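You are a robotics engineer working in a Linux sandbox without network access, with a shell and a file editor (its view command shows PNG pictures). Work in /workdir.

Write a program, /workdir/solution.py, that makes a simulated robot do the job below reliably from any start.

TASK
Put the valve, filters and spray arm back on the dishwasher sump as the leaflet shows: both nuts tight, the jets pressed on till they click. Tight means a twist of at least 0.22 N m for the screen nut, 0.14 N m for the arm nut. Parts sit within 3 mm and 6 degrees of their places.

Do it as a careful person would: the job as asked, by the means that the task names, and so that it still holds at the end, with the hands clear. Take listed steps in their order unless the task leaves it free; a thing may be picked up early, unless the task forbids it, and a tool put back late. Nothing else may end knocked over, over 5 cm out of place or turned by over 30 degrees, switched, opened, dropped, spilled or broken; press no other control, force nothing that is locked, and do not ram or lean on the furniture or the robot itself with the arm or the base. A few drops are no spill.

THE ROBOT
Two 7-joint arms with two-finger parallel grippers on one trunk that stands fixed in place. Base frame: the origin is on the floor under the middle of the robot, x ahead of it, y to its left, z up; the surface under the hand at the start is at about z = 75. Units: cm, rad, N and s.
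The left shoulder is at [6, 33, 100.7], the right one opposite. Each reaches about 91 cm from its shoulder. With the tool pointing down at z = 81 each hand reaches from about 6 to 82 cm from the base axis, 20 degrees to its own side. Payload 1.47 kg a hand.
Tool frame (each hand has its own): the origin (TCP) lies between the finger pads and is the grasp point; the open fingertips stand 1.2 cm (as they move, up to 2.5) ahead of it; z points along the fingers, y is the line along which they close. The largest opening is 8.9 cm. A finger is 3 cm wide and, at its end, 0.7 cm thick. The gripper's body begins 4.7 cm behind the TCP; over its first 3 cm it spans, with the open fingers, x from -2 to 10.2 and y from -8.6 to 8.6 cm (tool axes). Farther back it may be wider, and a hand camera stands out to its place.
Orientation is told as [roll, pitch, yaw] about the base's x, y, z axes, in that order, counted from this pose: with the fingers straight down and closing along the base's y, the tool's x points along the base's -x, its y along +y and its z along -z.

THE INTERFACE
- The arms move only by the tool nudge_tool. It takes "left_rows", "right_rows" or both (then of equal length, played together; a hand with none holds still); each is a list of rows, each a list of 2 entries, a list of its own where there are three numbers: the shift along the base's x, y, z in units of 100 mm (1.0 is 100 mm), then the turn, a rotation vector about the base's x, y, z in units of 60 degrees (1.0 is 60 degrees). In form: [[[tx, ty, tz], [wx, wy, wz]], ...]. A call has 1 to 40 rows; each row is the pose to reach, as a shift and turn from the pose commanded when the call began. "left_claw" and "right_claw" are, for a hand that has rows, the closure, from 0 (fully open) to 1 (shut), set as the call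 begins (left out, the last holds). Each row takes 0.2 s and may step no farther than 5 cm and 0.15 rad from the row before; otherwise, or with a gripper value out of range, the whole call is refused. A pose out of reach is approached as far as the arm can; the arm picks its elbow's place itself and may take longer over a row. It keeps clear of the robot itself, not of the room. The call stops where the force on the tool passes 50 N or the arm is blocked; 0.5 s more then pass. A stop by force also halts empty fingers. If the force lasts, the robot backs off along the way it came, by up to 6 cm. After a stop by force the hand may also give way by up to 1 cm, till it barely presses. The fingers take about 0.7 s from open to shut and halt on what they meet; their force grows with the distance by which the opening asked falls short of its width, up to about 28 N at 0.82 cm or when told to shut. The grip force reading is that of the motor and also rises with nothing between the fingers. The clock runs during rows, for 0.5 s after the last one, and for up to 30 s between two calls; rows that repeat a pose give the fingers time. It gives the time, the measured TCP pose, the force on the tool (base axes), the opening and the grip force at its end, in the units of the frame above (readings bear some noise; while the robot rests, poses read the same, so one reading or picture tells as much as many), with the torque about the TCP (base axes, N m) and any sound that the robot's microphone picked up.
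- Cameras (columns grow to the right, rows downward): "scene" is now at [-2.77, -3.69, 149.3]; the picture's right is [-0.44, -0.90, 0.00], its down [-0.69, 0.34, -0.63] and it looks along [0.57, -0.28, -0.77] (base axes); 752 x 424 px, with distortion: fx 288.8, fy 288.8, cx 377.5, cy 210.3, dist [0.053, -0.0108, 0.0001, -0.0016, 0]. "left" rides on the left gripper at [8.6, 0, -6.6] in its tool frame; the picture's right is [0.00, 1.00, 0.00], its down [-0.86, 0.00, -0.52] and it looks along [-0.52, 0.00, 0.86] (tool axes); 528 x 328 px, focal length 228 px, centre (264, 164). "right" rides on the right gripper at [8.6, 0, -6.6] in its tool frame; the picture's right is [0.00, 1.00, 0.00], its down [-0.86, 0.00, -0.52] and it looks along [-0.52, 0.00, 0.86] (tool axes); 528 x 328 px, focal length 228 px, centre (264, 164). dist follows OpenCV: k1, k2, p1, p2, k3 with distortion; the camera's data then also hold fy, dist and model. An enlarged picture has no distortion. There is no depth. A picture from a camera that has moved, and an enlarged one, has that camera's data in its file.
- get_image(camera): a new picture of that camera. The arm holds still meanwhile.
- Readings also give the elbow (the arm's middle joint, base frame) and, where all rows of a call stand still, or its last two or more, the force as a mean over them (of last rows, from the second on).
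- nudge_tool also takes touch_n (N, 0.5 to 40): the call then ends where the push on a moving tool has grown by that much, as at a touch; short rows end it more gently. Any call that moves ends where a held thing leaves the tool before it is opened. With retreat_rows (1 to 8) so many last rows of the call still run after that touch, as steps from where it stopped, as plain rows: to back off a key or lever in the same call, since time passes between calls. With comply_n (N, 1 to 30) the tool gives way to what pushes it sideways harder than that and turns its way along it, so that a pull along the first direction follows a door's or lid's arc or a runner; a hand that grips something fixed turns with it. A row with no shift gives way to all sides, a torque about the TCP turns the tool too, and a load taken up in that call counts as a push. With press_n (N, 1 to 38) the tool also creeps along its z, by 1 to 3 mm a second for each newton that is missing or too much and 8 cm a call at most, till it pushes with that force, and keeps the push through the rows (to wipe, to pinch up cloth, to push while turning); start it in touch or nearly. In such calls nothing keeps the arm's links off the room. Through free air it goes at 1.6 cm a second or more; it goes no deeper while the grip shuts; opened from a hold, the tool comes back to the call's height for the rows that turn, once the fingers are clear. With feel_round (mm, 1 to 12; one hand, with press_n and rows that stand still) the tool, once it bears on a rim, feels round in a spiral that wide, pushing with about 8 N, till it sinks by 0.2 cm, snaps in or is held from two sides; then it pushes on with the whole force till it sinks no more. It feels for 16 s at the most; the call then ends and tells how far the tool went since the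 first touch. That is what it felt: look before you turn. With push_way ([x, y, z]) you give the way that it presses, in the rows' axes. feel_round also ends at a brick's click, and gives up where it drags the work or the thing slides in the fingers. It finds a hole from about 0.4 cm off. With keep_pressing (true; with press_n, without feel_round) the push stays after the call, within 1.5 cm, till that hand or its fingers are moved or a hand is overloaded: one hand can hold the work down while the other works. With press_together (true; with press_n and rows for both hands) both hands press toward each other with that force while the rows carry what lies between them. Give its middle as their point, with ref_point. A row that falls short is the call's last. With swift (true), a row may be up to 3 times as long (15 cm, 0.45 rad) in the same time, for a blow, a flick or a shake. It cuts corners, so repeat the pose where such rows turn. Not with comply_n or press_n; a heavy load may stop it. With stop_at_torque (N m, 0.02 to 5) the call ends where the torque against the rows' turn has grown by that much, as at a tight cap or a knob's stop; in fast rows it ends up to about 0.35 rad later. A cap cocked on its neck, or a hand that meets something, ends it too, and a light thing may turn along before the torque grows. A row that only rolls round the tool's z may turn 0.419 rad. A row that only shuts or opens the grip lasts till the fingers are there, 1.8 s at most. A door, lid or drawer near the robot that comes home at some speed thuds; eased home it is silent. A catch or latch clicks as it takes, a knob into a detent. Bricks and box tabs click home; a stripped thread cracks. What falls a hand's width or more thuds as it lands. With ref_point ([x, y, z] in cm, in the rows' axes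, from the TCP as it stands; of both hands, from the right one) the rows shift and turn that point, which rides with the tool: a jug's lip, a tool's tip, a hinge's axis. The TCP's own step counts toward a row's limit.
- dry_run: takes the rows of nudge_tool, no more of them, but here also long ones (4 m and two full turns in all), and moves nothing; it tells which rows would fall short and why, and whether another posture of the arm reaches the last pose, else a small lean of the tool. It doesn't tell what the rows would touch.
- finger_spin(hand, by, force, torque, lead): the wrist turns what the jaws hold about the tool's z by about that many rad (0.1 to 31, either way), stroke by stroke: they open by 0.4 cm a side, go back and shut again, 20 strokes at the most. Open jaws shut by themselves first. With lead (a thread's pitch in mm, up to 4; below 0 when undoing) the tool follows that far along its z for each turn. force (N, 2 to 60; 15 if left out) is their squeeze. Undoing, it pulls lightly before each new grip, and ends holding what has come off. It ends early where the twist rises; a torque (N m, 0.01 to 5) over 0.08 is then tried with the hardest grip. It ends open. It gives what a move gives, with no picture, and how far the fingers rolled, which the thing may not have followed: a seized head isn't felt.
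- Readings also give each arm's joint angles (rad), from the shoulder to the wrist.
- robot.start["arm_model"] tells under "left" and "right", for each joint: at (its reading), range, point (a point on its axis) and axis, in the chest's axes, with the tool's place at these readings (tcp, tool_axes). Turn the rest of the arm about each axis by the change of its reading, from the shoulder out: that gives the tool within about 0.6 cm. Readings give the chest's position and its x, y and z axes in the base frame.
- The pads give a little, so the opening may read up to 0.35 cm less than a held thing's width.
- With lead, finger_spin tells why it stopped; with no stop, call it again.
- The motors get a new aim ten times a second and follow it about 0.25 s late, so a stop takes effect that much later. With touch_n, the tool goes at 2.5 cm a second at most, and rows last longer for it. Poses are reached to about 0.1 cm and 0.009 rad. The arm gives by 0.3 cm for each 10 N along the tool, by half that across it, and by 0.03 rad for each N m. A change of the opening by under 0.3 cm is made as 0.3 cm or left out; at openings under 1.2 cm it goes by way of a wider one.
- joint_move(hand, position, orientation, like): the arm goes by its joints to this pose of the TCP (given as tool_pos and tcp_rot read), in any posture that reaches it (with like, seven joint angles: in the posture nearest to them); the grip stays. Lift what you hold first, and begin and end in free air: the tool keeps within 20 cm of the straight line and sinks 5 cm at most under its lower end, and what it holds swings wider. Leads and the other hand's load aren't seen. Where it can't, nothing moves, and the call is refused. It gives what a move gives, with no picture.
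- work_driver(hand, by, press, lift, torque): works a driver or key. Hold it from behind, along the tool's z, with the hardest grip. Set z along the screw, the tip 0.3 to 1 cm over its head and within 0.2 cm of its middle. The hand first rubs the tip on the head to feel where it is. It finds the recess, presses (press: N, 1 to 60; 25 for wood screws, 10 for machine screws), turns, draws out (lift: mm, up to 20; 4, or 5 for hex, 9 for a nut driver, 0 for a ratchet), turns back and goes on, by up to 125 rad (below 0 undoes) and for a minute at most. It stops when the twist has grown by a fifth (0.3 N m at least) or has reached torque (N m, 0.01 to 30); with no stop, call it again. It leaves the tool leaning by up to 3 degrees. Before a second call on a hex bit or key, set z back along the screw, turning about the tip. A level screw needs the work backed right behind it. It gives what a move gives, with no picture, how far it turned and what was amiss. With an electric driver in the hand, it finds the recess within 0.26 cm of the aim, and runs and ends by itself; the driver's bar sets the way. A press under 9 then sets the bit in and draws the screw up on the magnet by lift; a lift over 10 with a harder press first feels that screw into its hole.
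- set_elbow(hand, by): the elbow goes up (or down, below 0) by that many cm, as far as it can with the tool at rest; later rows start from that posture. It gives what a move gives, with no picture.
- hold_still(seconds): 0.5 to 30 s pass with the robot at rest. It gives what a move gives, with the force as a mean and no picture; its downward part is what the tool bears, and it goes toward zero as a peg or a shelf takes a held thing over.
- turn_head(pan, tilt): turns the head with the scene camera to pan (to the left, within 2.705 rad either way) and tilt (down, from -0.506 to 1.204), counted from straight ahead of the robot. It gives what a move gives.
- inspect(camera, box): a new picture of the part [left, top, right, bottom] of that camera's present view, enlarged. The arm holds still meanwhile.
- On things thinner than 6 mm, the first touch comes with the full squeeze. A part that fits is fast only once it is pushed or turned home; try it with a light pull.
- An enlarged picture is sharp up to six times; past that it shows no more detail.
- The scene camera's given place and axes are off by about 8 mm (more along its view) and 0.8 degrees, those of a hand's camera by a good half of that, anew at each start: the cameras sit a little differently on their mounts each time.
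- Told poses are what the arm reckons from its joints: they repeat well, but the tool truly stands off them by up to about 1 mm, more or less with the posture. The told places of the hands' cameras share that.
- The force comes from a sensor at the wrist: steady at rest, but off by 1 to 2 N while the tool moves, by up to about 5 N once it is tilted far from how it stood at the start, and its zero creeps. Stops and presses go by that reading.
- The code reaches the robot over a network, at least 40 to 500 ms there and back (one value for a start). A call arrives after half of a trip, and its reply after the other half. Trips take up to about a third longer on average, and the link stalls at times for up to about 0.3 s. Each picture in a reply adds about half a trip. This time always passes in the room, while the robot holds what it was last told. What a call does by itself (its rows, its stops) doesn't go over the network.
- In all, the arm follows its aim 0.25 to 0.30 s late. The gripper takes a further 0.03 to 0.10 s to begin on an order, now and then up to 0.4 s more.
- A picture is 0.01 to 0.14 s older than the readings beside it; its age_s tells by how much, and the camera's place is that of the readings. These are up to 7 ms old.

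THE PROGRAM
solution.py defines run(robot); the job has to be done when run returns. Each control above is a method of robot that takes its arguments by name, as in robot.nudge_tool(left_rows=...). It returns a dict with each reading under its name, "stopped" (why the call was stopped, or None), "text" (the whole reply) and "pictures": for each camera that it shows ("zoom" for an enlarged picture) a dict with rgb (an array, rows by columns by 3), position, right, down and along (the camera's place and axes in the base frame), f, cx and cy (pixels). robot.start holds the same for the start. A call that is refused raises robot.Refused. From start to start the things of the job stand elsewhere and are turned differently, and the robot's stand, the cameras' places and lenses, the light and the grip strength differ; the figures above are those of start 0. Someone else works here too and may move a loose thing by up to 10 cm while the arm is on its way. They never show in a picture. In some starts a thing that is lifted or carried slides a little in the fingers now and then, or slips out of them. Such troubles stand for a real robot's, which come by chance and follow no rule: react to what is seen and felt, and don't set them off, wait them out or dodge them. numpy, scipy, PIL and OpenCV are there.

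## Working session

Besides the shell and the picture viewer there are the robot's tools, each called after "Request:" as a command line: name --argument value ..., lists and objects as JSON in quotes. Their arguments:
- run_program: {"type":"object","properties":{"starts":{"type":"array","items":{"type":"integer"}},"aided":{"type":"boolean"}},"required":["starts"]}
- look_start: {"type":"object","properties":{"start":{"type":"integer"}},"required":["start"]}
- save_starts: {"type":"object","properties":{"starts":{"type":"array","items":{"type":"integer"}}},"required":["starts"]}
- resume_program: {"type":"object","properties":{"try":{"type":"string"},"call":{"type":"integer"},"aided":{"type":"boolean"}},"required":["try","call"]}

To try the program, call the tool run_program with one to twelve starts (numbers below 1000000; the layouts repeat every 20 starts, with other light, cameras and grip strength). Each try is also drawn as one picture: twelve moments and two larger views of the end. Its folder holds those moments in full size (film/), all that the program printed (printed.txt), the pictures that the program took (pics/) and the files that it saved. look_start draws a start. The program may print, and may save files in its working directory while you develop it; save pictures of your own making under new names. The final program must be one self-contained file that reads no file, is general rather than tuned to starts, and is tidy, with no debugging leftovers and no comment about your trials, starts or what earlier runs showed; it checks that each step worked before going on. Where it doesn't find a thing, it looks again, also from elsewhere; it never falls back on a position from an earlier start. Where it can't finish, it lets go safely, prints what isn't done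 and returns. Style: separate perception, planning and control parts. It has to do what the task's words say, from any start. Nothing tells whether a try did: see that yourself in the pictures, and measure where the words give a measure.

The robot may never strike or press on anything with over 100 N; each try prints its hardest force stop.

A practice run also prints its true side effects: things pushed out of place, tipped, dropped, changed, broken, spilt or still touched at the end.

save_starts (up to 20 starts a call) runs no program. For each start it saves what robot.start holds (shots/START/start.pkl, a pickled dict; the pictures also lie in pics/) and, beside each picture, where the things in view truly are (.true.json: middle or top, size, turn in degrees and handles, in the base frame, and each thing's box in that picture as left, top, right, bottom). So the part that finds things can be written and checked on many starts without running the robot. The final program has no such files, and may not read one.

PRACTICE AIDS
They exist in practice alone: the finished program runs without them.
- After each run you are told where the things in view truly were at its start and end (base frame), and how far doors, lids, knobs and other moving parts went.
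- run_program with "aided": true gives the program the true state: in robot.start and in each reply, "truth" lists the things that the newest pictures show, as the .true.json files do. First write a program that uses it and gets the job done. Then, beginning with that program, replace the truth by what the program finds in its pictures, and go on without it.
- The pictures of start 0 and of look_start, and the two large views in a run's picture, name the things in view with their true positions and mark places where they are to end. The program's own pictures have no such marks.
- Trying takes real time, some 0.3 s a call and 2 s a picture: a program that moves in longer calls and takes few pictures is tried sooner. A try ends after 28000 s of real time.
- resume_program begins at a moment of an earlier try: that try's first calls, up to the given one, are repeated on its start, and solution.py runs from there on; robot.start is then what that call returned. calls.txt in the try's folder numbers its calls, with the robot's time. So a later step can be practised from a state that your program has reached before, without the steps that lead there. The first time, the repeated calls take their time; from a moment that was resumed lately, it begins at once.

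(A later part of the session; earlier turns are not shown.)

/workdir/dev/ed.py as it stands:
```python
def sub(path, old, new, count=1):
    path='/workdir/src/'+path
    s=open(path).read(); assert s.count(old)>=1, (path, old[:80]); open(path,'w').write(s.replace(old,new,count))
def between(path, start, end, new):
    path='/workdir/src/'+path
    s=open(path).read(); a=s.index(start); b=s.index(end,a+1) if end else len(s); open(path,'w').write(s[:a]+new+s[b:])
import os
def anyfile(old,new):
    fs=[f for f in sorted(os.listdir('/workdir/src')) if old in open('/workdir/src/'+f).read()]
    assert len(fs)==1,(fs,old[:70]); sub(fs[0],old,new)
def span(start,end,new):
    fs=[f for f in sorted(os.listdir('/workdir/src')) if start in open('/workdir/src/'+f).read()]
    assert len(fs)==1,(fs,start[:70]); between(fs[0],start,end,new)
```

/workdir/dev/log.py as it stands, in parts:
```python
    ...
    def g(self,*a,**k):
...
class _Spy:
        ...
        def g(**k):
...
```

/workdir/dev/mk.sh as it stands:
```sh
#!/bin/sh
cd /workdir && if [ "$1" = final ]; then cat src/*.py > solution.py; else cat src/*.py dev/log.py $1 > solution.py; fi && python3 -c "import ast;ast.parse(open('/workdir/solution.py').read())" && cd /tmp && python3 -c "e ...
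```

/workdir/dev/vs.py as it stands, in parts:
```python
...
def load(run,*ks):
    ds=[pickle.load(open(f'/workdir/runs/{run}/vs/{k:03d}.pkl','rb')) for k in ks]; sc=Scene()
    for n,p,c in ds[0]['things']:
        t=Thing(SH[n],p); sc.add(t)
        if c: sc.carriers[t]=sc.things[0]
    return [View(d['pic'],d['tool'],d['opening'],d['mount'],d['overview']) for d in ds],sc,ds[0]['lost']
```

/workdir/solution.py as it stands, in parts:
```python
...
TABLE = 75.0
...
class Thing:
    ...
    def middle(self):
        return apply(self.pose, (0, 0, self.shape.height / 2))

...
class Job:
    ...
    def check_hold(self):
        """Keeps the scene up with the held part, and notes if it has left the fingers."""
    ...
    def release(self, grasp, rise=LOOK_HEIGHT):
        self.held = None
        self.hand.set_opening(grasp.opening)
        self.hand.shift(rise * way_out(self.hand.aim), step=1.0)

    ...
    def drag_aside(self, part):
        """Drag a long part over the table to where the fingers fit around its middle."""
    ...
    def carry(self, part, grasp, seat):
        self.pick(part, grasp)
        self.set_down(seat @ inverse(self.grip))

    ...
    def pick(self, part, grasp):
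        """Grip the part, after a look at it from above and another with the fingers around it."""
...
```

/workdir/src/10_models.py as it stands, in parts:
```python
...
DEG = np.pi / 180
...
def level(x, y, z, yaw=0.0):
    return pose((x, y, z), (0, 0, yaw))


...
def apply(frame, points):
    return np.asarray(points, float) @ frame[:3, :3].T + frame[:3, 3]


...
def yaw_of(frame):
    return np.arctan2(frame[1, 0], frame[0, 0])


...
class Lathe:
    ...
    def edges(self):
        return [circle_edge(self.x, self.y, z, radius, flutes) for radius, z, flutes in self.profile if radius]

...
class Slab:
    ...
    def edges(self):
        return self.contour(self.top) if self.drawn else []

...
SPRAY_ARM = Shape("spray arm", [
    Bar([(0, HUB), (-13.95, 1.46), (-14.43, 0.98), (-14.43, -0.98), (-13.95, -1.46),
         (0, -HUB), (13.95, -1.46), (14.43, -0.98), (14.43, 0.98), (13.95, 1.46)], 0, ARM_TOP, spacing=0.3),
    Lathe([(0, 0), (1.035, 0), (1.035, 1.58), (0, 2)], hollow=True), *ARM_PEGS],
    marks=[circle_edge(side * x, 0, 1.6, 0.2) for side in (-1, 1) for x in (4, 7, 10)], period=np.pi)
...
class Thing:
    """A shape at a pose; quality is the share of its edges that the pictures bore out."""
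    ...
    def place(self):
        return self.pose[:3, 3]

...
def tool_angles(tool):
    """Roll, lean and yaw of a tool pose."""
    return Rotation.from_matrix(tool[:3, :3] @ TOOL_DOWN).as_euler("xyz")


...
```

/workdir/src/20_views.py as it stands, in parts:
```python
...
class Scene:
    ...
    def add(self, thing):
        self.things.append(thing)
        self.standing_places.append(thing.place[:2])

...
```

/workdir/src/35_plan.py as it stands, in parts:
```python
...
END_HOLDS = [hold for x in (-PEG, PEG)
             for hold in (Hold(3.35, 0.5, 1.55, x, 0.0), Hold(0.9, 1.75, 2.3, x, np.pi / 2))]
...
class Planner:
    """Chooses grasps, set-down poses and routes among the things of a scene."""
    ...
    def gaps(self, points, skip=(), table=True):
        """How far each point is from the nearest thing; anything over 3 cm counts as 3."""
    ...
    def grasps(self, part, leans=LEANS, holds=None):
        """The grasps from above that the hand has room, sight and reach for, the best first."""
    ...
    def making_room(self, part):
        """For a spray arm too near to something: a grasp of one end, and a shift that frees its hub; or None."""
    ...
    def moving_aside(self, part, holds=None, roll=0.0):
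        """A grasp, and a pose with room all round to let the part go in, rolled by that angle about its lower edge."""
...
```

```bash
cd /workdir; cat dev/drop.py | head -80; cat dev/vs.py; for s in 8 6 5; do echo == $s; grep -v -E '^\s*(nudge|get_image|inspect)' runs/056_start$s/log.txt | tail -60 | cut -c1-190; done
```

```text
_hover=Job.hover; _DROPS={}
def hover(self,step,gap):
    todo=_DROPS.get(step.shape)
    if todo:
        off,rise=todo.pop(0); seat=self.choose_seat(step,self.held,self.hand.pose,self.grasp.opening)
        self.travel(level(*(seat[:2,3]+off[:2]),TABLE+step.mouth+rise,yaw_of(seat)+off[2]*DEG)@inverse(self.grip))
        _log('DROP',step.name,off,rise); self.hand.set_opening(self.grasp.opening+1)
        part,self.held=self.held,None; self.lose(part); self.hand.rise_to(FREE_AIR); raise Setback('test drop')
    return _hover(self,step,gap)
Job.hover=hover
def drill(job,step,tries):
    for k in range(tries):
        try: job.take(step); _log('TAKEN'); return
        except Setback as e: print(e); job.let_go()
exec(open('/workdir/dev/off.py').read().split("if __name__")[0])
SH={s.name:s for s in (SUMP,LEAFLET,VALVE,SCREEN,SCREEN_NUT,FINE_FILTER,COARSE_FILTER,RING,SPRAY_ARM,ARM_NUT,JET)}
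def load(run,*ks):
    ds=[pickle.load(open(f'/workdir/runs/{run}/vs/{k:03d}.pkl','rb')) for k in ks]; sc=Scene()
    for n,p,c in ds[0]['things']:
        t=Thing(SH[n],p); sc.add(t)
        if c: sc.carriers[t]=sc.things[0]
    return [View(d['pic'],d['tool'],d['opening'],d['mount'],d['overview']) for d in ds],sc,ds[0]['lost']
== 8
[512]   view 19 look_at_ends
[512]   fit056 refine_flat spray arm q 0.57 d [ 0.01 -0.    0.01] at [ 55.94 -18.14  75.01] yaw 16.9 tilt 0.1
[512]   fit057 refine_flat spray arm q 0.58 d [-0.  0.  0.] at [ 55.94 -18.14  75.01] yaw 16.9 tilt 0.2
[512]   fit058 refine_flat spray arm q 0.56 d [ 0.   -0.01  0.01] at [ 55.94 -18.15  75.01] yaw 16.9 tilt 0.2
[512]   fit059 refine_flat spray arm q 0.23 d [-0.95 -0.27 -0.08] at [ 57.7  -22.01  77.47] yaw -168.0 tilt 90.0
[512]   fit060 refine_flat spray arm q 0.31 d [-0.04  0.09  0.1 ] at [ 57.66 -21.92  77.57] yaw -167.5 tilt 93.5
[512]   fit061 refine_flat spray arm q 0.32 d [-0.    0.    0.01] at [ 57.65 -21.92  77.58] yaw -167.5 tilt 93.6
[512]   fit062 refine_flat spray arm q 0.22 d [-0.01 -0.    0.  ] at [ 58.11 -21.87  77.56] yaw -168.1 tilt 90.0
[512]   fit063 refine_flat spray arm q 0.30 d [0.03 0.07 0.01] at [ 58.13 -21.8   77.56] yaw -167.8 tilt 93.4
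[512]   fit064 refine_flat spray arm q 0.30 d [-0.02 -0.   -0.01] at [ 58.11 -21.81  77.56] yaw -167.8 tilt 93.5
[512]   fit065 refine_flat spray arm q 0.19 d [ 0.42  0.18 -0.01] at [ 58.41 -21.28  84.  ] yaw -158.8 tilt 90.0
[512]   fit066 refine_flat spray arm q 0.25 d [-0.02  0.   -0.09] at [ 58.4  -21.28  83.91] yaw -158.7 tilt 92.2
[512]   fit067 refine_flat spray arm q 0.25 d [-0. -0. -0.] at [ 58.4  -21.28  83.91] yaw -158.7 tilt 92.3
[512]   fit068 refine_flat spray arm q 0.23 d [-0.12 -0.04  0.03] at [ 58.9  -21.11  84.03] yaw -159.1 tilt 90.0
[512]   fit069 refine_flat spray arm q 0.28 d [-0.03 -0.    0.01] at [ 58.88 -21.11  84.04] yaw -158.9 tilt 92.4
[512]   fit070 refine_flat spray arm q 0.28 d [-0.    0.   -0.01] at [ 58.87 -21.11  84.03] yaw -158.9 tilt 92.3
[512]   fit071 refine_flat spray arm q 0.26 d [-0.32 -0.08 -0.18] at [ 55.51 -17.69  78.77] yaw 19.3 tilt 80.5
[512]   fit072 refine_flat spray arm q 0.27 d [-0.07 -0.   -0.1 ] at [ 55.45 -17.69  78.67] yaw 19.2 tilt 80.6
[512]   fit073 refine_flat spray arm q 0.26 d [-0.01  0.02 -0.01] at [ 55.43 -17.68  78.66] yaw 19.4 tilt 80.4
[512]   EXAMINED 0.56 [ 55.94 -18.15  76.16] x [0.96 0.29 0.  ] z [-0.  0.  1.] tilt 0
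[512] drag_aside spray arm
[512] !! SETBACK the hand has no room to grip the spray arm
[544] take spray arm
[544] check_seat spray arm
[548]   view 20 survey
[551]   view 21 survey
[551]   search spray arm 0.43 [ 55.99 -18.17  75.  ] tilt 0
[551] examine spray arm
[560]   view 22 examine
[560]   search spray arm 0.33 [ 55.97 -18.14  75.  ] tilt 0
[560]   search spray arm 0.27 [ 58.62 -21.87  77.55] tilt 90
[560]   search spray arm 0.26 [ 53.73 -21.16  77.55] tilt 90
[560]   search spray arm None
[560]   search spray arm 0.29 [ 57.4  -21.73  84.  ] tilt 90
[560]   search spray arm 0.32 [ 58.99 -21.12  84.  ] tilt 90
[560]   propped spray arm 0.34 [ 55.68 -16.51  79.28] x [0.92 0.33 0.22] z [-0.37  0.91  0.17] 7s
[560] look_at_ends spray arm
[586]   view 23 look_at_ends
[591]   view 24 look_at_ends
[591]   fit074 refine_flat spray arm q 0.55 d [-0.02  0.01  0.01] at [ 55.95 -18.13  75.01] yaw 16.9 tilt 0.4
[591]   fit075 refine_flat spray arm q 0.56 d [-0.  0. -0.] at [ 55.95 -18.13  75.01] yaw 16.9 tilt 0.4
[591]   fit076 refine_flat spray arm q 0.55 d [ 0.01 -0.01  0.  ] at [ 55.95 -18.14  75.01] yaw 16.9 tilt 0.5
[591]   fit077 refine_flat spray arm q 0.23 d [-0.84 -0.11 -0.02] at [ 57.78 -21.99  77.53] yaw -168.1 tilt 90.0
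[591]   fit078 refine_flat spray arm q 0.30 d [-0.04  0.07  0.07] at [ 57.75 -21.92  77.6 ] yaw -167.6 tilt 93.3
[591]   fit079 refine_flat spray arm q 0.31 d [-0.01 -0.    0.01] at [ 57.74 -21.92  77.6 ] yaw -167.6 tilt 93.3
[591]   fit080 refine_flat spray arm q 0.23 d [0.84 0.21 0.05] at [ 54.57 -20.96  77.6 ] yaw 12.7 tilt 90.1
[591]   fit081 refine_flat spray arm q 0.35 d [ 0.07 -0.04 -0.13] at [ 54.64 -21.    77.46] yaw 12.5 tilt 86.6
[591]   fit082 refine_flat spray arm q 0.33 d [ 0.01 -0.01 -0.01] at [ 54.65 -21.    77.45] yaw 12.4 tilt 86.6
[591]   fit083 refine_flat spray arm q 0.18 d [ 0.07  0.07 -0.03] at [ 57.47 -21.66  83.98] yaw -158.7 tilt 90.0
[591]   fit084 refine_flat spray arm q 0.23 d [-0.09 -0.04  0.04] at [ 57.38 -21.71  84.02] yaw -158.5 tilt 91.6
[591]   fit085 refine_flat spray arm q 0.22 d [-0.01 -0.01 -0.01] at [ 57.38 -21.72  84.01] yaw -158.5 tilt 91.6
[591]   fit086 refine_flat spray arm q 0.21 d [-0.21 -0.06  0.02] at [ 58.78 -21.18  84.03] yaw -158.9 tilt 90.0
[591]   fit087 refine_flat spray arm q 0.25 d [-0.01 -0.   -0.02] at [ 58.76 -21.18  84.  ] yaw -158.7 tilt 92.0
[591]   fit088 refine_flat spray arm q 0.22 d [ 0.02  0.01 -0.03] at [ 58.79 -21.17  83.97] yaw -158.8 tilt 92.0
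[591]   fit089 refine_flat spray arm q 0.24 d [-0.26 -0.06 -0.14] at [ 55.85 -17.62  78.95] yaw 19.3 tilt 80.3
[591]   fit090 refine_flat spray arm q 0.24 d [-0.04  0.   -0.1 ] at [ 55.81 -17.62  78.84] yaw 19.2 tilt 80.3
[591]   fit091 refine_flat spray arm q 0.24 d [-0.02  0.   -0.02] at [ 55.8  -17.62  78.82] yaw 19.2 tilt 80.5
[591]   EXAMINED 0.54 [ 55.94 -18.14  76.16] x [0.96 0.29 0.01] z [-0.01  0.    1.  ] tilt 0
[591] drag_aside spray arm
[591] !! SETBACK the hand has no room to grip the spray arm
== 6
[404]   search spray arm None
[404]   search spray arm 0.27 [ 65.21 -12.    77.55] tilt 90
[404]   search spray arm None
[404]   search spray arm None
[404]   search spray arm None
[404]   propped spray arm None 5s
[404]   EXAMINED 0.40 [ 64.88 -11.03  76.15] x [-1.   -0.01  0.  ] z [0. 0. 1.] tilt 0
[404] drag_aside spray arm
[404] pick spray arm
[422]   fit023 pick spray arm q 0.24 d [-0.31 -0.08  0.  ] at [ 64.56 -11.12  75.  ] yaw -179.9 tilt 0.0
[422] !! SETBACK the spray arm isn't where it was
[425] take spray arm
[425] check_seat spray arm
[430]   view 16 survey
[433]   view 17 survey
[433]   search spray arm 0.36 [ 64.67 -11.15  75.  ] tilt 0
[433] examine spray arm
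[441]   view 18 examine
[441]   search spray arm 0.31 [ 64.84 -11.03  75.  ] tilt 0
[441]   search spray arm None
[441]   search spray arm None
[441]   search spray arm None
[441]   search spray arm None
[441]   search spray arm None
[441]   propped spray arm None 7s
[460]   view 19 examine
[460]   search spray arm 0.33 [ 64.84 -10.98  75.  ] tilt 0
[460]   search spray arm None
[460]   search spray arm None
[460]   search spray arm None
[460]   search spray arm None
[460]   search spray arm None
[460]   propped spray arm 0.39 [ 64.95 -11.32  78.19] x [-1.   -0.   -0.03] z [-0.03  0.21  0.98] 7s
[460] look_at_ends spray arm
[480]   view 20 look_at_ends
[485]   view 21 look_at_ends
[485]   fit024 refine_flat spray arm q 0.35 d [ 0.09 -0.08  0.62] at [ 64.93 -11.06  75.62] yaw -179.7 tilt 0.1
[485]   fit025 refine_flat spray arm q 0.37 d [0.   0.05 0.08] at [ 64.93 -11.01  75.7 ] yaw -179.7 tilt 2.4
[485]   fit026 refine_flat spray arm q 0.37 d [-0.    0.02 -0.  ] at [ 64.93 -10.99  75.69] yaw -179.7 tilt 3.0
[485]   fit027 refine_flat spray arm q 0.27 d [ 0.26  0.11 -0.38] at [ 65.24 -11.45  76.69] yaw -179.9 tilt 12.0
[485]   fit028 refine_flat spray arm q 0.33 d [-0.09  0.18 -0.44] at [ 65.15 -11.26  76.25] yaw -179.8 tilt 6.1
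[485]   fit029 refine_flat spray arm q 0.34 d [-0.03  0.04 -0.08] at [ 65.12 -11.22  76.16] yaw -179.8 tilt 4.5
[485]   EXAMINED 0.37 [ 64.94 -11.05  76.84] x [-1.   -0.01  0.  ] z [ 0.   -0.05  1.  ] tilt 3
[485] drag_aside spray arm
[485] pick spray arm
[493]   fit030 pick spray arm q 0.36 d [ 0.18 -0.    0.  ] at [ 65.11 -10.99  75.69] yaw -179.7 tilt 3.0
[500]   fit031 pick spray arm q 0.32 d [-0.02  0.02 -0.06] at [ 65.09 -10.98  75.64] yaw -179.7 tilt 3.0
[503]      close_on -> None [ 52.34 -11.21  78.67] [  -3.   -0. -180.] F [ 0.8 -0.1 -0.2] w 3.48
[504]   fit032 grip spray arm q 0.34 d [-0.12  0.03 -0.05] at [ 64.99 -10.96  75.65] yaw -179.9 tilt 3.0
[504]         truth spray arm [ 64.9 -10.1  76.2] -180.0 179
[510] pick spray arm
[513]   fit033 pick spray arm q 0.46 d [-0.05 -0.01  0.  ] at [64.88 -9.93 75.65] yaw -179.9 tilt 3.0
[521]   fit034 pick spray arm q 0.49 d [-0.06 -0.02 -0.07] at [64.82 -9.94 75.58] yaw -179.9 tilt 3.0
[524]      close_on -> None [ 64.86 -10.15  78.4 ] [ -3.   0. 180.] F [0.4 0.  0. ] w 5.24
[525]   fit035 grip spray arm q 0.49 d [-0.08 -0.04 -0.09] at [64.8  -9.96 75.56] yaw 180.0 tilt 3.0
[525] put_in spray arm
[525]         truth spray arm [ 61.6 -19.9  90.4] -150.0 177
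[529] DROP spray arm (-8, 5, 30) 2
[529]         truth spray arm [ 61.4 -19.7  81.6] -150.0 180
[532] !! SETBACK test drop
== 5
[196] !! SETBACK the hand has no room to grip the spray arm
[200] take spray arm
[200] check_seat spray arm
[206]   view 4 survey
[210]   view 5 survey
[210]   search spray arm 0.48 [ 74.14 -16.63  75.  ] tilt 0
[210] examine spray arm
[221]   view 6 examine
[221]   search spray arm 0.51 [ 74.18 -16.6   75.  ] tilt 0
[221]   search spray arm None
[221]   search spray arm None
[221]   search spray arm None
[221]   search spray arm None
[221]   search spray arm None
[221]   propped spray arm 0.31 [ 74.54 -16.65  77.67] x [1.   0.02 0.01] z [-0.01  0.34  0.94] 22s
[221]   EXAMINED 0.51 [ 74.18 -16.6   76.15] x [-1.   -0.02  0.  ] z [0. 0. 1.] tilt 0
[221] pick spray arm
[241]   fit005 pick spray arm q 0.61 d [-0.04 -0.03  0.  ] at [ 74.14 -16.64  75.  ] yaw -178.8 tilt 0.0
[248]   fit006 pick spray arm q 0.63 d [-0.07 -0.   -0.03] at [ 74.07 -16.64  74.97] yaw -178.8 tilt 0.0
[251]      close_on -> None [ 74.09 -16.65  77.8 ] [   0.    0. -179.] F [-0.8 -0.2  0.3] w 5.21
[252]   fit007 grip spray arm q 0.60 d [-0.02 -0.01 -0.04] at [ 74.12 -16.64  74.96] yaw -178.9 tilt 0.0
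[252] put_in spray arm
[252]         truth spray arm [ 64.6 -22.4  90. ] -180.0 0
[256] DROP spray arm (0, 7.6, 0) 1
[256]         truth spray arm [ 64.6 -16.8  76.2] 176.0 163
[259] !! SETBACK test drop
[259] take spray arm
[259] check_seat spray arm
[263]   view 7 survey
[267]   view 8 survey
[267]   search spray arm 0.39 [ 64.48 -16.59  75.  ] tilt 0
[267] examine spray arm
[277]   view 9 examine
[277]   search spray arm 0.38 [ 64.61 -16.59  75.  ] tilt 0
[277]   search spray arm None
[277]   search spray arm None
[277]   search spray arm None
[277]   search spray arm None
[277]   search spray arm None
[277]   propped spray arm 0.36 [ 64.66 -19.43  77.91] x [-0.98  0.12 -0.13] z [ 0.14  0.98 -0.13] 21s
[277] look_at_ends spray arm
[298]   view 10 look_at_ends
[303]   view 11 look_at_ends
[303]   fit008 refine_flat spray arm q 0.30 d [0.02 0.   0.2 ] at [ 64.63 -16.59  75.2 ] yaw 176.3 tilt 0.6
[303]   fit009 refine_flat spray arm q 0.36 d [ 0.03 -0.25  0.29] at [ 64.66 -16.84  75.49] yaw 176.3 tilt 11.4
[303]   fit010 refine_flat spray arm q 0.38 d [ 0.02 -0.04  0.08] at [ 64.68 -16.88  75.57] yaw 176.3 tilt 12.7
[303]   fit011 refine_flat spray arm q 0.25 d [-0.18  0.02 -0.06] at [ 64.33 -20.55  78.  ] yaw 173.2 tilt 97.6
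[303]   fit012 refine_flat spray arm q 0.26 d [-0.    0.    0.04] at [ 64.33 -20.54  78.04] yaw 173.2 tilt 97.6
[303]   fit013 refine_flat spray arm q 0.26 d [-0.    0.    0.01] at [ 64.33 -20.54  78.05] yaw 173.2 tilt 97.7
[303]   EXAMINED 0.37 [ 64.7  -16.63  76.69] x [-1.    0.06  0.01] z [0.02 0.22 0.98] tilt 13
[303] pick spray arm
[313]   fit014 pick spray arm q 0.45 d [-0.13 -0.04  0.  ] at [ 64.55 -16.92  75.57] yaw 176.3 tilt 12.7
[321]   fit015 pick spray arm q 0.52 d [ 0.09 -0.01  0.12] at [ 64.64 -16.93  75.69] yaw 176.3 tilt 12.7
[324]      close_on -> None [ 64.64 -16.37  78.28] [ 13.  -0. 176.] F [-1.1 -0.2  3.2] w 5.29
[326]   fit016 grip spray arm q 0.50 d [ 0.08 -0.03  0.13] at [ 64.63 -16.95  75.69] yaw 176.4 tilt 12.7
[326] put_in spray arm
[326]         truth spray arm [ 65.  -28.7  92.8] -175.0 175
[330] DROP spray arm (0.5, 1.3, 5) 4.5
[330]         truth spray arm [ 63.8 -13.1  76.1] 174.0 180
[333] !! SETBACK test drop
```

```bash
cd /workdir; dev/mk.sh; cat > dev/z1.py <<'E'
exec(open('/workdir/dev/vs.py').read())
import time
views,sc,lost=load('056_start8',22)
for t in sc.things: print(t.shape.name,t.place.round(1),round(yaw_of(t.pose)/DEG))
st=pickle.load(open('/workdir/shots/8/start.pkl','rb'))
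part=Thing(SPRAY_ARM,level(55.94,-18.14,75.0,16.9*DEG)); sc.add(part)
pl=Planner(Arm(st) if 'Arm' in globals() else None,sc)
t0=time.time()
print('hub',[ (g.tool[:3,3].round(1), np.round(np.array(tool_angles(g.tool))/DEG)) for g in islice(pl.grasps(part),3)])
print('ends',[ (g.tool[:3,3].round(1), np.round(np.array(tool_angles(g.tool))/DEG)) for g in islice(pl.grasps(part,holds=END_HOLDS),5)])
print('room',pl.making_room(part),time.time()-t0)
p=pl.moving_aside(part,END_HOLDS); print('aside',p and (p[0].tool[:3,3],p[1][:3,3],yaw_of(p[1])/DEG),time.time()-t0)
print('gap now',pl.gaps(apply(part.pose,part.shape.edges[:,:3]),[part],table=False).min())
E
sed -n 1,55p src/30_arm.py | head -30; grep -n "self.arm" src/40_control.py | head -3; timeout 200 python3 dev/z1.py
```

```text
ok

# ======================================================================================
# Planning: postures, room for the hand, grasps and routes
# ======================================================================================

LOOK_HEIGHT = 6.5
TRAVEL_GAP = 2.0
TRAVEL_FLOOR = TABLE + 6.5   # clears any loose part, wherever it may have been moved


class ArmModel:
    """Forward and inverse kinematics of the right arm."""

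    def __init__(self, start):
        model = start["arm_model"]["right"]
        chest = pose(start["chest position"], np.array(start["chest axes"]).T)
        self.home = np.array(model["at"])
        self.limits = np.array(model["range"]) + np.outer([0.04] * 6 + [0.4], (1, -1))
        self.points = apply(chest, model["point"])
        self.axes = np.array(model["axis"]) @ chest[:3, :3].T
        self.axes /= np.linalg.norm(self.axes, axis=1, keepdims=True)
        self.tool = chest @ pose(model["tcp"], Rotation.from_matrix(np.array(model["tool_axes"]).T).as_matrix())

    def forward(self, joints):
        """The tool's pose, and a point and the direction of each joint's axis."""
        frame, points, axes = np.eye(4), [], []
        for point, axis, angle in zip(self.points, self.axes, joints - self.home):
            points.append(apply(frame, point))
            axes.append(frame[:3, :3] @ axis)
            frame = frame @ turned(np.eye(4), axis * angle, point)
39:        self.arm = ArmModel(robot.start)
111:        posture = self.arm.posture(goal)
leaflet [ 65.2 -51.6  75. ] -14
sump [ 64.5 -29.9  75. ] 0
screen [ 64.6 -30.   81.2] -90
coarse filter [ 43.6 -35.8  75. ] 110
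screen nut [ 30.7 -23.4  75. ] 13
fine filter [ 35.3 -51.3  75. ] 0
ring [ 25.8 -16.6  75. ] 0
ring [ 37.7 -18.5  75. ] 0
valve [ 39.9 -26.1  75. ] 0
jet [ 36.8 -42.4  75. ] 0
jet [ 36.3 -34.3  75. ] 0
arm nut [ 28.9 -32.2  75. ] 0
hub []Traceback (most recent call last):
  File "/workdir/dev/z1.py", line 10, in <module>
    print('ends',[ (g.tool[:3,3].round(1), np.round(np.array(tool_angles(g.tool))/DEG)) for g in islice(pl.grasps(part,holds=END_HOLDS),5)])
                                                                                                 ~~~~~~^^^^^^^^^^^^^^^^^^^^^^^^^^^^^^^^^^^
  File "<string>", line 1037, in grasps
  File "<string>", line 1017, in reaches
  File "<string>", line 1017, in <genexpr>
AttributeError: 'NoneType' object has no attribute 'posture'
```

```bash
cd /workdir; sed -i "s/Planner(Arm(st) if 'Arm' in globals() else None,sc)/Planner(ArmModel(st),sc)/" dev/z1.py; timeout 200 python3 dev/z1.py
```

```text
leaflet [ 65.2 -51.6  75. ] -14
sump [ 64.5 -29.9  75. ] 0
screen [ 64.6 -30.   81.2] -90
coarse filter [ 43.6 -35.8  75. ] 110
screen nut [ 30.7 -23.4  75. ] 13
fine filter [ 35.3 -51.3  75. ] 0
ring [ 25.8 -16.6  75. ] 0
ring [ 37.7 -18.5  75. ] 0
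valve [ 39.9 -26.1  75. ] 0
jet [ 36.8 -42.4  75. ] 0
jet [ 36.3 -34.3  75. ] 0
arm nut [ 28.9 -32.2  75. ] 0
hub []
ends [(array([ 43.7, -21.9,  77.9]), array([   0.,    0., -163.])), (array([ 43.7, -21.9,  79.2]), array([  0.,   0., -73.])), (array([ 43.7, -21.9,  79.2]), array([  0.,   0., 107.])), (array([ 43.5, -21.9,  78.1]), array([   0.,    8., -163.])), (array([ 43.7, -21.9,  79.4]), array([  0.,   8., 107.]))]
room None 35.529675245285034
aside (array([ 43.69, -21.86,  79.23]), array([ 65., -47.,  75.]), np.float64(-13.100000000000014)) 36.07979393005371
gap now 1.3009583786702226
```

```bash
cd /workdir; cat > /tmp/e.py <<'E'
exec(open('/workdir/dev/ed.py').read())
anyfile('''            if part.shape is SPRAY_ARM and part.middle[2] < TABLE + 2:
                self.drag_aside(part)
            elif plan := self.planner.moving_aside(part, END_HOLDS if part.shape is SPRAY_ARM else None):
                self.carry(part, *plan)
''','''            self.move_clear(part)
''')
anyfile('''    def drag_aside(self, part):
        """Drag a long part over the table to where the fingers fit around its middle."""
        if plan := self.planner.making_room(part):
            grasp, shift = plan
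            self.pick(part, grasp)
            self.hand.shift(shift, step=0.4, touch_n=8.0)
            self.check_hold()
            self.release(grasp)
''','''    def move_clear(self, part):
        """Bring a spray arm or a jet to where the fingers can come straight down around its middle."""
        if part.shape is SPRAY_ARM and part.middle[2] < TABLE + 2:
            if plan := self.planner.making_room(part):
                return self.drag(part, *plan)
            if next(self.planner.grasps(part), None):
                return
        if plan := self.planner.moving_aside(part, END_HOLDS if part.shape is SPRAY_ARM else None):
            self.carry(part, *plan)

    def drag(self, part, grasp, shift):
        self.pick(part, grasp)
        self.hand.shift(shift, step=0.4, touch_n=8.0)
        self.check_hold()
        self.release(grasp)
''')
E
python3 /tmp/e.py; dev/mk.sh final; awk 'length>120{print FILENAME": "FNR": "length}' src/*.py; python3 -m pyflakes solution.py 2>&1 | head; diff dev/final_051.py solution.py | head -700
```

```text
ok
src/20_views.py: 241: 121
src/20_views.py: 347: 123
src/35_plan.py: 201: 121
python3.13: No module named pyflakes
150a151,154
>     def contour(self, height):
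>         sides = zip(self.corners, np.roll(self.corners, -1, axis=0))
>         return [line_edge((*start, height), (*end, height), self.spacing) for start, end in sides]
> 
152,153c156
<         sides = zip(self.corners, np.roll(self.corners, -1, axis=0)) if self.drawn else ()
<         return [line_edge((*start, self.top), (*end, self.top), self.spacing) for start, end in sides]
---
>         return self.contour(self.top) if self.drawn else []
158a162,169
> class Bar(Slab):
>     """A slab that may come to lie on its side. An eye beside or under it also sees its lower contour and its ends."""
> 
>     def flanks(self, eye):
>         ends = [line_edge((x, y, self.bottom), (x, y, self.top), 0.12) for x, y in self.corners if x]
>         return self.contour(self.bottom) + ends if eye[2] < 0.4 * np.hypot(eye[0], eye[1]) else []
> 
> 
204a216,224
>     @cached_property
>     def sole(self):
>         """Points all over its underside."""
>         ticks = np.arange(-self.radius, self.radius, 0.4)
>         points = np.stack(np.meshgrid(ticks, ticks, [0.15]), -1).reshape(-1, 3)
>         points = points[self.distance(points) < 0]
>         rim = cv2.convexHull(np.float32(points[:, :2]), returnPoints=False)[:, 0]
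>         return np.vstack([points[rim], points[::7]]) * (1, 1, 0)
> 
256c276
< TAB, PEG, PEG_TOP = 6.05, 12.8, 2.3
---
> TAB, PEG, ARM_TOP, PEG_TOP, HUB = 6.05, 12.8, 1.55, 2.3, 2.56
272a293,294
> ARM_PEGS = [Lathe([(0, 1.5), (0.45, 1.6), (0.45, PEG_TOP - 0.09), (0.36, PEG_TOP), (0, PEG_TOP)], x)
>             for x in (-PEG, PEG)]
274,277c296,298
<     Slab([(0, 2.56), (-13.95, 1.46), (-14.43, 0.98), (-14.43, -0.98), (-13.95, -1.46),
<           (0, -2.56), (13.95, -1.46), (14.43, -0.98), (14.43, 0.98), (13.95, 1.46)], 0, 1.55, spacing=0.3),
<     Lathe([(0, 0), (1.035, 0), (1.035, 1.58), (0, 2)], hollow=True),
<     *[Lathe([(0, 1.5), (0.45, 1.6), (0.45, PEG_TOP - 0.09), (0.36, PEG_TOP), (0, PEG_TOP)], x) for x in (-PEG, PEG)]],
---
>     Bar([(0, HUB), (-13.95, 1.46), (-14.43, 0.98), (-14.43, -0.98), (-13.95, -1.46),
>          (0, -HUB), (13.95, -1.46), (14.43, -0.98), (14.43, 0.98), (13.95, 1.46)], 0, ARM_TOP, spacing=0.3),
>     Lathe([(0, 0), (1.035, 0), (1.035, 1.58), (0, 2)], hollow=True), *ARM_PEGS],
284,286c305,310
< # The tilts, in degrees, at which a dropped part may come to rest other than upright.
< FALLEN_TILTS = {VALVE: [90], SCREEN_NUT: [90], FINE_FILTER: [90, 180], COARSE_FILTER: [90],
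<                 ARM_NUT: [90, 180], JET: [90, 135, 180]}
---
> # The ways that a dropped part may come to rest other than upright: a spin about its z, then a tilt, in degrees.
> FALLEN = {VALVE: [(0, 90)], SCREEN_NUT: [(0, 90)], FINE_FILTER: [(0, 90), (0, 180)],
>           COARSE_FILTER: [(0, 90), (60, 90), (120, 90)], SPRAY_ARM: [(85.5, 90), (94.5, 90)],
>           ARM_NUT: [(0, 90), (0, 180)], JET: [(0, 90), (0, 135), (0, 180)]}
> FLAT_PARTS = (SCREEN, SPRAY_ARM)
> STEEP = 50 * DEG   # a part tilted by more than this counts as fallen over
336a361,366
> def way_out(tool):
>     """The shift that lifts the tool by 1 cm, as straight up as the plane of its pads allows."""
>     way = UP - tool[2, 1] * tool[:3, 1]
>     return way / way[2]
> 
> 
577,582c607
< def likely_poses(shape, rest, floor, views, others, area, spacing):
<     """Poses at that height, in the attitude rest, where the views hint at the shape; the likeliest come first."""
<     edges = shape.outline(apply(inverse(rest), (0.1, 0.1, 40)))
<     overhead = edges[:, None, :3] + np.array([0.4, 1.0])[:, None] * rest[2, :3]
<     edges = edges[(shape.distance(overhead) > 0.1).all(1)]
<     edges = edges[np.linspace(0, len(edges) - 1, 64).astype(int)]
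---
> def grid(area, spacing, height):
584c609,614
<     places = np.column_stack([x.ravel(), y.ravel(), np.full(x.size, floor)])
---
>     return np.stack([x, y, np.full(x.shape, height)], -1)
> 
> 
> def level_poses(shape, rest, floor, others, area, spacing):
>     """Batches of poses in the attitude rest, wherever the table or one of the others bears it at that height."""
>     places = grid(area, spacing, floor).reshape(-1, 3)
592d621
<     poses, scores = np.zeros((0, 4, 4)), np.zeros(0)
597,603c626,689
<             hints = sum((view.hints(shape, edges, batch, 0.5 * spacing) for view in views), np.zeros(len(batch)))
<             poses, scores = np.vstack([poses, batch[hints > 0.0005]]), np.r_[scores, hints[hints > 0.0005]]
<     while len(scores):
<         best = poses[scores.argmax()]
<         apart = abs((poses - best)[:, :2] @ np.array([shape.radius / 2, 0, shape.height, 1])).max(1) >= 3 * spacing
<         poses, scores = poses[apart], scores[apart]
<         yield best
---
>             yield batch
> 
> 
> def height_map(things, area, spacing):
>     """How high over the table the things stand, on a grid over the area."""
>     probes = grid(area, spacing, TABLE + 16)
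>     sinking = np.ones(probes.shape[:2], bool)
>     while sinking.any():
>         gaps = np.min([probes[sinking, 2] - TABLE] + [thing.distance(probes[sinking]) for thing in things], axis=0)
>         probes[sinking, 2] -= np.where(gaps > 0.01, np.maximum(gaps, 0.15), 0)
>         sinking[sinking] = gaps > 0.15
>     return np.float32(np.maximum(probes[..., 2] - TABLE, 0))
> 
> 
> def propped_poses(shape, others, area, spacing):
>     """Batches of poses in which a flat part rests on the others: it tips away from what it touches till it is lowest."""
>     middle = shape.sole.mean(0)
>     sole, reach = np.float32(shape.sole - middle), np.ptp(shape.sole[:, :2], axis=0)
>     ground, cell = np.add(area, shape.radius * np.array([-1, 1, -1, 1])), 0.4
>     heights = height_map(others, ground, cell)
> 
>     def touch(places, angles):
>         turns = Rotation.from_euler("xyz", angles).as_matrix()
>         points = sole @ np.float32(turns.transpose(0, 2, 1))
>         cells = (points[..., :2] + np.float32(places[:, None, :2] - ground[::2])) / cell
>         lifts = cv2.remap(heights, cells, None, cv2.INTER_NEAREST) - points[..., 2]
>         return turns, lifts.max(1), sole[lifts.argmax(1), :2]
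> 
>     for yaw in np.arange(0, shape.period, spacing / min(shape.radius, 12)):
>         places = grid(area, spacing, TABLE).reshape(-1, 3)
>         angles = np.tile((0, 0, yaw), (len(places), 1))
>         turns, lifts, contacts = touch(places, angles)
>         borne = (lifts > 0.3) & (lifts < 14)
>         if borne.any():
>             places, angles, turns, lifts, contacts = (item[borne] for item in (places, angles, turns, lifts, contacts))
>             for step in np.geomspace(0.3, 0.02, 20):
>                 ways = contacts / reach
>                 angles[:, :2] += step * ways[:, ::-1] * (1, -1) / (np.linalg.norm(ways, axis=1, keepdims=True) + 0.01)
>                 angles[:, :2] = angles[:, :2].clip((-1.3, -0.9), (1.3, 0.9))
>                 tried, tried_lifts, contacts = touch(places, angles)
>                 turns[tried_lifts < lifts], lifts = tried[tried_lifts < lifts], np.minimum(lifts, tried_lifts)
>             batch = np.tile(np.eye(4), (len(places), 1, 1))
>             batch[:, :3, :3], batch[:, :3, 3] = turns, places + lifts[:, None] * UP - turns @ middle
>             yield batch
> 
> 
> def guesses(shape, rest, batches, views, others, spacing):
>     """Things at those of the poses, near the attitude rest, where the views hint at the shape; the likeliest first."""
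>     edges = shape.outline(apply(inverse(rest), (0.1, 0.1, 40)))
>     overhead = edges[:, None, :3] + np.array([0.4, 1.0])[:, None] * rest[2, :3]
>     edges = edges[(shape.distance(overhead) > 0.1).all(1)]
>     edges = edges[np.linspace(0, len(edges) - 1, 64).astype(int)]
>     poses, scores = np.zeros((0, 4, 4)), np.zeros(0)
>     for batch in batches:
>         hints = sum((view.hints(shape, edges, batch, 0.5 * spacing) for view in views), np.zeros(len(batch)))
>         poses, scores = np.vstack([poses, batch[hints > 0.0005]]), np.r_[scores, hints[hints > 0.0005]]
>     for _ in range(40):
>         if not len(scores):
>             break
>         guess = Thing(shape, poses[scores.argmax()])
>         gaps = abs((poses - guess.pose)[:, :2] @ np.array([shape.radius / 2, 0, shape.height, 1])).max(1)
>         poses, scores = poses[gaps >= 3 * spacing], scores[gaps >= 3 * spacing]
>         if any(view.clear_share(guess, others) > 0.5 for view in views):
>             yield guess
610a697,700
> def stands_apart(thing, others, overlap=0.0):
>     return all(other.distance(apply(thing.pose, thing.shape.core)).min() > -overlap for other in others)
> 
> 
615,617c705
<     hinted = islice(likely_poses(shape, rest, floor, views, others, area, spacing), 40)
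<     guesses = (Thing(shape, guess) for guess in hinted)
<     in_sight = (guess for guess in guesses if any(view.clear_share(guess, others) > 0.5 for view in views))
---
>     batches = level_poses(shape, rest, floor, others, area, spacing)
619c707
<     for guess in islice(in_sight, 6):
---
>     for guess in islice(guesses(shape, rest, batches, views, others, spacing), 6):
623,624c711
<             apart = all(other.distance(apply(found.pose, shape.core)).min() > 0 for other in others)
<             if apart and found.quality > best.quality:
---
>             if stands_apart(found, others) and found.quality > best.quality:
630a718,730
> def search_propped(shape, views, others, area):
>     """As search, for a flat part that lies askew on the others."""
>     best = Thing(shape, np.eye(4))
>     for found in islice(guesses(shape, np.eye(4), propped_poses(shape, others, area, 1.0), views, others, 1.0), 8):
>         shown = best_views(found, views, others)[:3]
>         for play in (1.5, 1.5, 1.2, 0.25, 0.12, 0.12), (0.6, 0.4, 0.5, 0.2, 0.04, 0.03):
>             found = recognise(found, shown, play, others, axes=found.pose[:3, :3])
>         found.quality *= shown[0].clear_share(found, others)
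>         if stands_apart(found, others, 0.2) and found.quality > best.quality:
>             best = found
>     return best if best.quality > SEEN else None
> 
> 
632,636c732,778
<     """What search finds for each of the floors and each way that the part may lie on it, upright first."""
<     spins = np.arange(0, shape.period, np.pi / 3) if shape.period > 1 else [0]
<     rests = [np.eye(4)] + [shape.resting(Rotation.from_euler("zy", (spin, tilt * DEG)).as_matrix())
<                            for tilt in FALLEN_TILTS.get(shape, ()) for spin in spins]
<     return filter(None, (search(shape, views, others, area, rest, floor) for floor in floors for rest in rests))
---
>     """What is found for each of the floors and each way that the part may lie, upright on the table first."""
>     rests = [np.eye(4)] + [shape.resting(Rotation.from_euler("zy", angles, degrees=True).as_matrix())
>                            for angles in FALLEN.get(shape, ())]
>     yield from filter(None, (search(shape, views, others, area, rest, floor) for floor in floors for rest in rests))
>     if shape in FLAT_PARTS and area != WORK_AREA and (found := search_propped(shape, views, others, area)):
>         yield found
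> 
> 
> def evidence(thing, views, others):
>     """How much of the views the thing explains: a measure by which to choose between ways that a part may lie."""
>     return (thing.quality - SEEN) * sum(len(view.visible_edges(thing, others)) for view in views)
> 
> 
> def refine_flat(part, views, others, lengthwise):
>     """A flat part that isn't lying level, fitted to views from several places."""
>     for play in (lengthwise, 0.4, 0.4, 0, 0.03, 0.03), (0.4, 0.5, 0.5, 0.15, 0.04, 0.04), (0.2, 0.2, 0.2, 0.1, 0.02, 0.02):
>         part = recognise(part, views, play, others, axes=part.pose[:3, :3])
>     return part
> 
> 
> def find_pegs(rivals, views):
>     """A spray arm on its edge looks much the same when slid along or turned round; only its pegs and ends tell.
> 
>     Gives that one of the rivals, slid and turned, for which the views show them best.
>     """
>     options = []
>     for frame in [rival.pose @ turn for rival in rivals for turn in (np.eye(4), pose(ARM_TOP * UP, (np.pi, 0, 0)))]:
>         poses = np.array([shifted(frame, way * frame[:3, 0] * (1, 1, 0)) for way in np.arange(-6, 6, 0.04)])
>         scores = np.zeros(len(poses))
>         for view in views:
>             eye, top = apply(inverse(frame), view.eye), np.sign(frame[2, 1])
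>             for peg in ARM_PEGS:
>                 end = line_edge(*[(np.sign(peg.x) * 14.43, 0.98 * top, z) for z in (0.3, ARM_TOP - 0.3)], 0.2)
>                 edges = np.vstack([end, *peg.flanks(eye)])
>                 scores += view.edge_support(edges, poses, 0.1 * view.scale(frame[:3, 3])).mean(1)
>         options.append((scores.max(), poses[scores.argmax()]))
>     return Thing(SPRAY_ARM, max(options, key=lambda option: option[0])[1])
> 
> 
> def settle_flat(rivals, views, others):
>     """Of the ways that a flat part might lie, the one that the views bear out best."""
>     refined = [refine_flat(rival, views, others, 3.0) for rival in rivals]
>     best = max(refined, key=lambda part: evidence(part, views, others))
>     if best.shape is SPRAY_ARM and tilt_of(best.pose) > STEEP:
>         on_edge = [part for part in rivals + refined if tilt_of(part.pose) > STEEP]
>         return refine_flat(find_pegs(on_edge, views), views, others, 0.2)
>     return best
694a837,842
>     def floors(self):
>         """The heights of the level faces that a dropped part may land on."""
>         seated = {part.shape: part for part in self.carriers}
>         floors = [TABLE, TABLE + DECK + 0.3 * (SCREEN in seated)]
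>         return floors + [seated[SPRAY_ARM].place[2] + ARM_TOP + 0.03] if SPRAY_ARM in seated else floors
> 
770a919
>     With a roll about the part's x, the hand comes from that side and the heights count from the part's x axis.
776a926,929
>     roll: float = 0.0
> 
>     def frame(self, part):
>         return part.pose @ pose(turn=(self.roll, 0, 0))
790a944,946
> EDGE_HOLDS = [[Hold(width, top - depth, top, side * x, 0.0, roll * DEG) for side in (-1, 1) for roll in (-90, 90)]
>               for x, width, top, depth in ((1, ARM_TOP, 2.45, 1.4), (5, ARM_TOP, 2.15, 1.4), (10, ARM_TOP, 1.75, 1.5),
>                                            (PEG, PEG_TOP, 1.55, 2.1))]
808c964
<     tool = tool_pose((0, 0, 0), yaw, lean)
---
>     tool = tool_pose((0, 0, 0), yaw - yaw_of(part.pose), lean)
813c969,970
<     return shifted(tool, apply(part.pose, (hold.x, 0, hold.tips)) - (*touch[:2], lowest))
---
>     spot = np.array([hold.x, np.sin(hold.roll) * hold.width / 2, hold.tips])
>     return hold.frame(part) @ shifted(tool, spot - (*touch[:2], lowest))
851c1008,1009
<         return min((self.gaps(apply(tool, points) + rise * UP, skip, table) / needed).min() for rise in (0, 2, 4))
---
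>         points = apply(tool, points)
>         return min((self.gaps(points + rise * way_out(tool), skip, table) / needed).min() for rise in (0, 2, 4))
866c1024,1025
<         """The grasps of an upright part that the hand has room, sight and reach for, the best first."""
---
>         """The grasps from above that the hand has room, sight and reach for, the best first."""
>         holds = [hold for hold in holds or HOLDS[part.shape] if tilt_of(hold.frame(part)) < STEEP]
869c1028
<             for hold in holds or HOLDS[part.shape]:
---
>             for hold in holds:
922c1081
<         toward_top, spots = np.arctan2(part.pose[1, 2], part.pose[0, 2]), self.free_spots(part)
---
>         toward_top, spots = np.arctan2(part.pose[1, 2], part.pose[0, 2]), self.free_places(part, [0.0])[:, :3, 3]
940,948c1099,1122
<     def free_spots(self, part):
<         """Places on the table with room around them and in easy reach, the nearest to the part first."""
<         x, y = np.meshgrid(np.arange(32, 72, 3.0), np.arange(-50, -10, 3.0))
<         spots = np.column_stack([x.ravel(), y.ravel(), np.full(x.size, TABLE)])
<         spots = spots[self.scene.on_table(spots)]
<         around = part.shape.radius * np.column_stack([np.cos(ALL_ROUND), np.sin(ALL_ROUND), 0 * ALL_ROUND]) + 0.5 * UP
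<         gaps = np.array([self.gaps(spot + around, [part], table=False).min() for spot in spots])
<         order = np.argsort(np.linalg.norm(spots - part.place, axis=1) - 30 * gaps)
<         return spots[order[gaps[order] > 1]]
---
>     def moving_aside(self, part, holds=None, roll=0.0):
>         """A grasp, and a pose with room all round to let the part go in, rolled by that angle about its lower edge."""
>         tipped = turned(np.eye(4), (roll, 0, 0), (0, -np.sign(roll) * HUB, 0))
>         seats = self.free_places(part, yaw_of(part.pose) + (ALL_ROUND[::2] if part.shape is SPRAY_ARM else np.zeros(1)))
>         for grasp in self.grasps(part, holds=holds):
>             grip = inverse(grasp.tool) @ part.pose
>             if (seat := self.placing(part, grip, grasp.opening, seats[:30] @ tipped, LOOK_HEIGHT)) is not None:
>                 return grasp, seat
>         return None
> 
>     def laying_flat(self, part):
>         """For a spray arm on its edge: a grasp, and a pose to let it go in from which it sinks flat; or None."""
>         rolls = np.sign(part.pose[2, 1]) * np.array([45, 58]) * DEG
>         return next(filter(None, (self.moving_aside(part, holds, roll) for holds in EDGE_HOLDS for roll in rolls)), None)
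> 
>     def free_places(self, part, yaws):
>         """Level poses on the table in easy reach that have room for the part, the roomiest and nearest first."""
>         spots = grid((32, 72, -50, -10), 3.0, TABLE).reshape(-1, 3)
>         places = np.array([level(*spot, yaw) for yaw in yaws for spot in spots[self.scene.on_table(spots)]])
>         rim = part.shape.edges[::5, :3] * (1, 1, 0) + 0.5 * UP
>         gaps = self.gaps(np.vstack([apply(place, rim) for place in places]), [part], table=False)
>         gaps = gaps.reshape(len(places), -1).min(1)
>         order = np.argsort(np.linalg.norm(places[:, :3, 3] - part.place, axis=1) - 30 * gaps, kind="stable")
>         return places[order[gaps[order] > 1]]
959,960c1133,1135
<     def lookouts(self, part):
<         """Tool poses that give the camera a close and clear view of the part."""
---
>     def lookouts(self, part, spot=None):
>         """Tool poses that give the camera a close and clear view of the part, or a closer one of that spot on it."""
>         spot, distance = (part.middle, 10 + part.shape.radius / 2) if spot is None else (spot, 12)
963c1138
<                 tool = tool_pose(part.middle, yaw, lean) @ pose((0, 0, -10 - part.shape.radius / 2))
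---
>                 tool = tool_pose(spot, yaw, lean) @ pose((0, 0, -distance))
1079,1081c1254,1256
<     def sink(self, height, step=0.5, touch=5.0):
<         """Lower the tool to that height, ending at a touch; gives how far above it the tool stays."""
<         self.shift((height - self.pose[2, 3]) * UP, step, touch_n=touch)
---
>     def sink(self, height, step=0.5, touch=5.0, way=UP):
>         """Lower the tool to that height, against that way and ending at a touch; gives how far above it it stays."""
>         self.shift((height - self.pose[2, 3]) * way, step, touch_n=touch)
1268,1269c1443,1444
<         hand.settle(shifted(grasp.tool, (hand.pose[2, 3] - grasp.tool[2, 3]) * UP))
<         if hand.sink(grasp.tool[2, 3]) > 0.3:
---
>         hand.settle(shifted(grasp.tool, (hand.pose[2, 3] - grasp.tool[2, 3]) * way_out(grasp.tool)))
>         if hand.sink(grasp.tool[2, 3], way=way_out(grasp.tool)) > 0.3:
1294c1469
<         self.hand.shift(rise * UP, step=1.0)
---
>         self.hand.shift(rise * way_out(self.hand.aim), step=1.0)
1395c1570
<         floors = [TABLE, TABLE + DECK + 0.3 * (self.scene.one(SCREEN) in self.scene.carriers)]
---
>         floors = self.scene.floors()
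1405c1580
<         """The part near the guess, lying the way that explains the most edges of a close picture; or None."""
---
>         """The part near the guess, lying the way that explains the most of close pictures; or None."""
1409,1411c1584,1589
<             view = self.hand.look(apply(guess.pose, guess.shape.edges[:, :3]), 2.5)
<             found = max(search_dropped(guess.shape, [view], others, square(guess.middle, 4), floors), default=None,
<                         key=lambda part: (part.quality - SEEN) * len(view.visible_edges(part, others)))
---
>             views = [self.hand.look(apply(guess.pose, guess.shape.edges[:, :3]), 2.5)]
>             rivals = list(search_dropped(guess.shape, views, others, square(guess.middle, 4), floors))
>             found = max(rivals, default=None, key=lambda part: evidence(part, views, others))
>             if found and found.shape in FLAT_PARTS and tilt_of(found.pose) > 0.01:
>                 views += self.look_at_ends(found)
>                 found = settle_flat(rivals, views, others)
1415a1594,1602
>     def look_at_ends(self, part):
>         views = []
>         for x in np.percentile(part.shape.edges[:, 0], (5, 95)):
>             spot = apply(part.pose, (x, 0, 0.5))
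>             for goal in islice(self.planner.lookouts(part, spot), 1):
>                 self.travel(goal)
>                 views.append(self.hand.look(spot, 6))
>         return views
> 
1470c1657
<             (self.drag_aside if part.shape is SPRAY_ARM else self.carry_aside)(part)
---
>             self.move_clear(part)
1480,1487c1667,1675
<     def drag_aside(self, part):
<         """Drag a long part over the table to where the fingers fit around its middle."""
<         if plan := self.planner.making_room(part):
<             grasp, shift = plan
<             self.pick(part, grasp)
<             self.hand.shift(shift, step=0.4, touch_n=8.0)
<             self.check_hold()
<             self.release(grasp)
---
>     def move_clear(self, part):
>         """Bring a spray arm or a jet to where the fingers can come straight down around its middle."""
>         if part.shape is SPRAY_ARM and part.middle[2] < TABLE + 2:
>             if plan := self.planner.making_room(part):
>                 return self.drag(part, *plan)
>             if next(self.planner.grasps(part), None):
>                 return
>         if plan := self.planner.moving_aside(part, END_HOLDS if part.shape is SPRAY_ARM else None):
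>             self.carry(part, *plan)
1489,1496c1677,1685
<     def carry_aside(self, part):
<         """Carry a small part to a place with room all round it."""
<         spots = [shifted(part.pose, spot - part.place) for spot in self.planner.free_spots(part)[:12]]
<         for grasp in self.planner.grasps(part):
<             spot = self.planner.placing(part, inverse(grasp.tool) @ part.pose, grasp.opening, spots, LOOK_HEIGHT)
<             if spot is not None:
<                 self.pick(part, grasp)
<                 return self.set_down(spot @ inverse(self.grip))
---
>     def drag(self, part, grasp, shift):
>         self.pick(part, grasp)
>         self.hand.shift(shift, step=0.4, touch_n=8.0)
>         self.check_hold()
>         self.release(grasp)
> 
>     def carry(self, part, grasp, seat):
>         self.pick(part, grasp)
>         self.set_down(seat @ inverse(self.grip))
1502c1691
<             if tilt_of(part.pose) < 0.3:
---
>             if shape is SCREEN or tilt_of(part.pose) < STEEP:
1504c1693
<             if not (plan := self.planner.righting(part)):
---
>             if not (plan := self.planner.laying_flat(part) if shape is SPRAY_ARM else self.planner.righting(part)):
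1507,1509c1696
<             grasp, seat = plan
<             self.pick(part, grasp)
<             self.set_down(seat @ inverse(self.grip))
---
>             self.carry(part, *plan)
1522c1709
<         self.travel(shifted(grasp.tool, LOOK_HEIGHT * UP), grasp.opening)
---
>         self.travel(shifted(grasp.tool, LOOK_HEIGHT * way_out(grasp.tool)), grasp.opening)
1596c1783
<         if found.place[2] - expected[2, 3] > (0.55 if part.shape in (SCREEN, SPRAY_ARM) else 0.3):
---
>         if found.place[2] - expected[2, 3] > (0.55 if part.shape in FLAT_PARTS else 0.3):
1711a1899
>                 self.locate_upright(JET)   # it may lie on the spray arm, which is about to be turned
```

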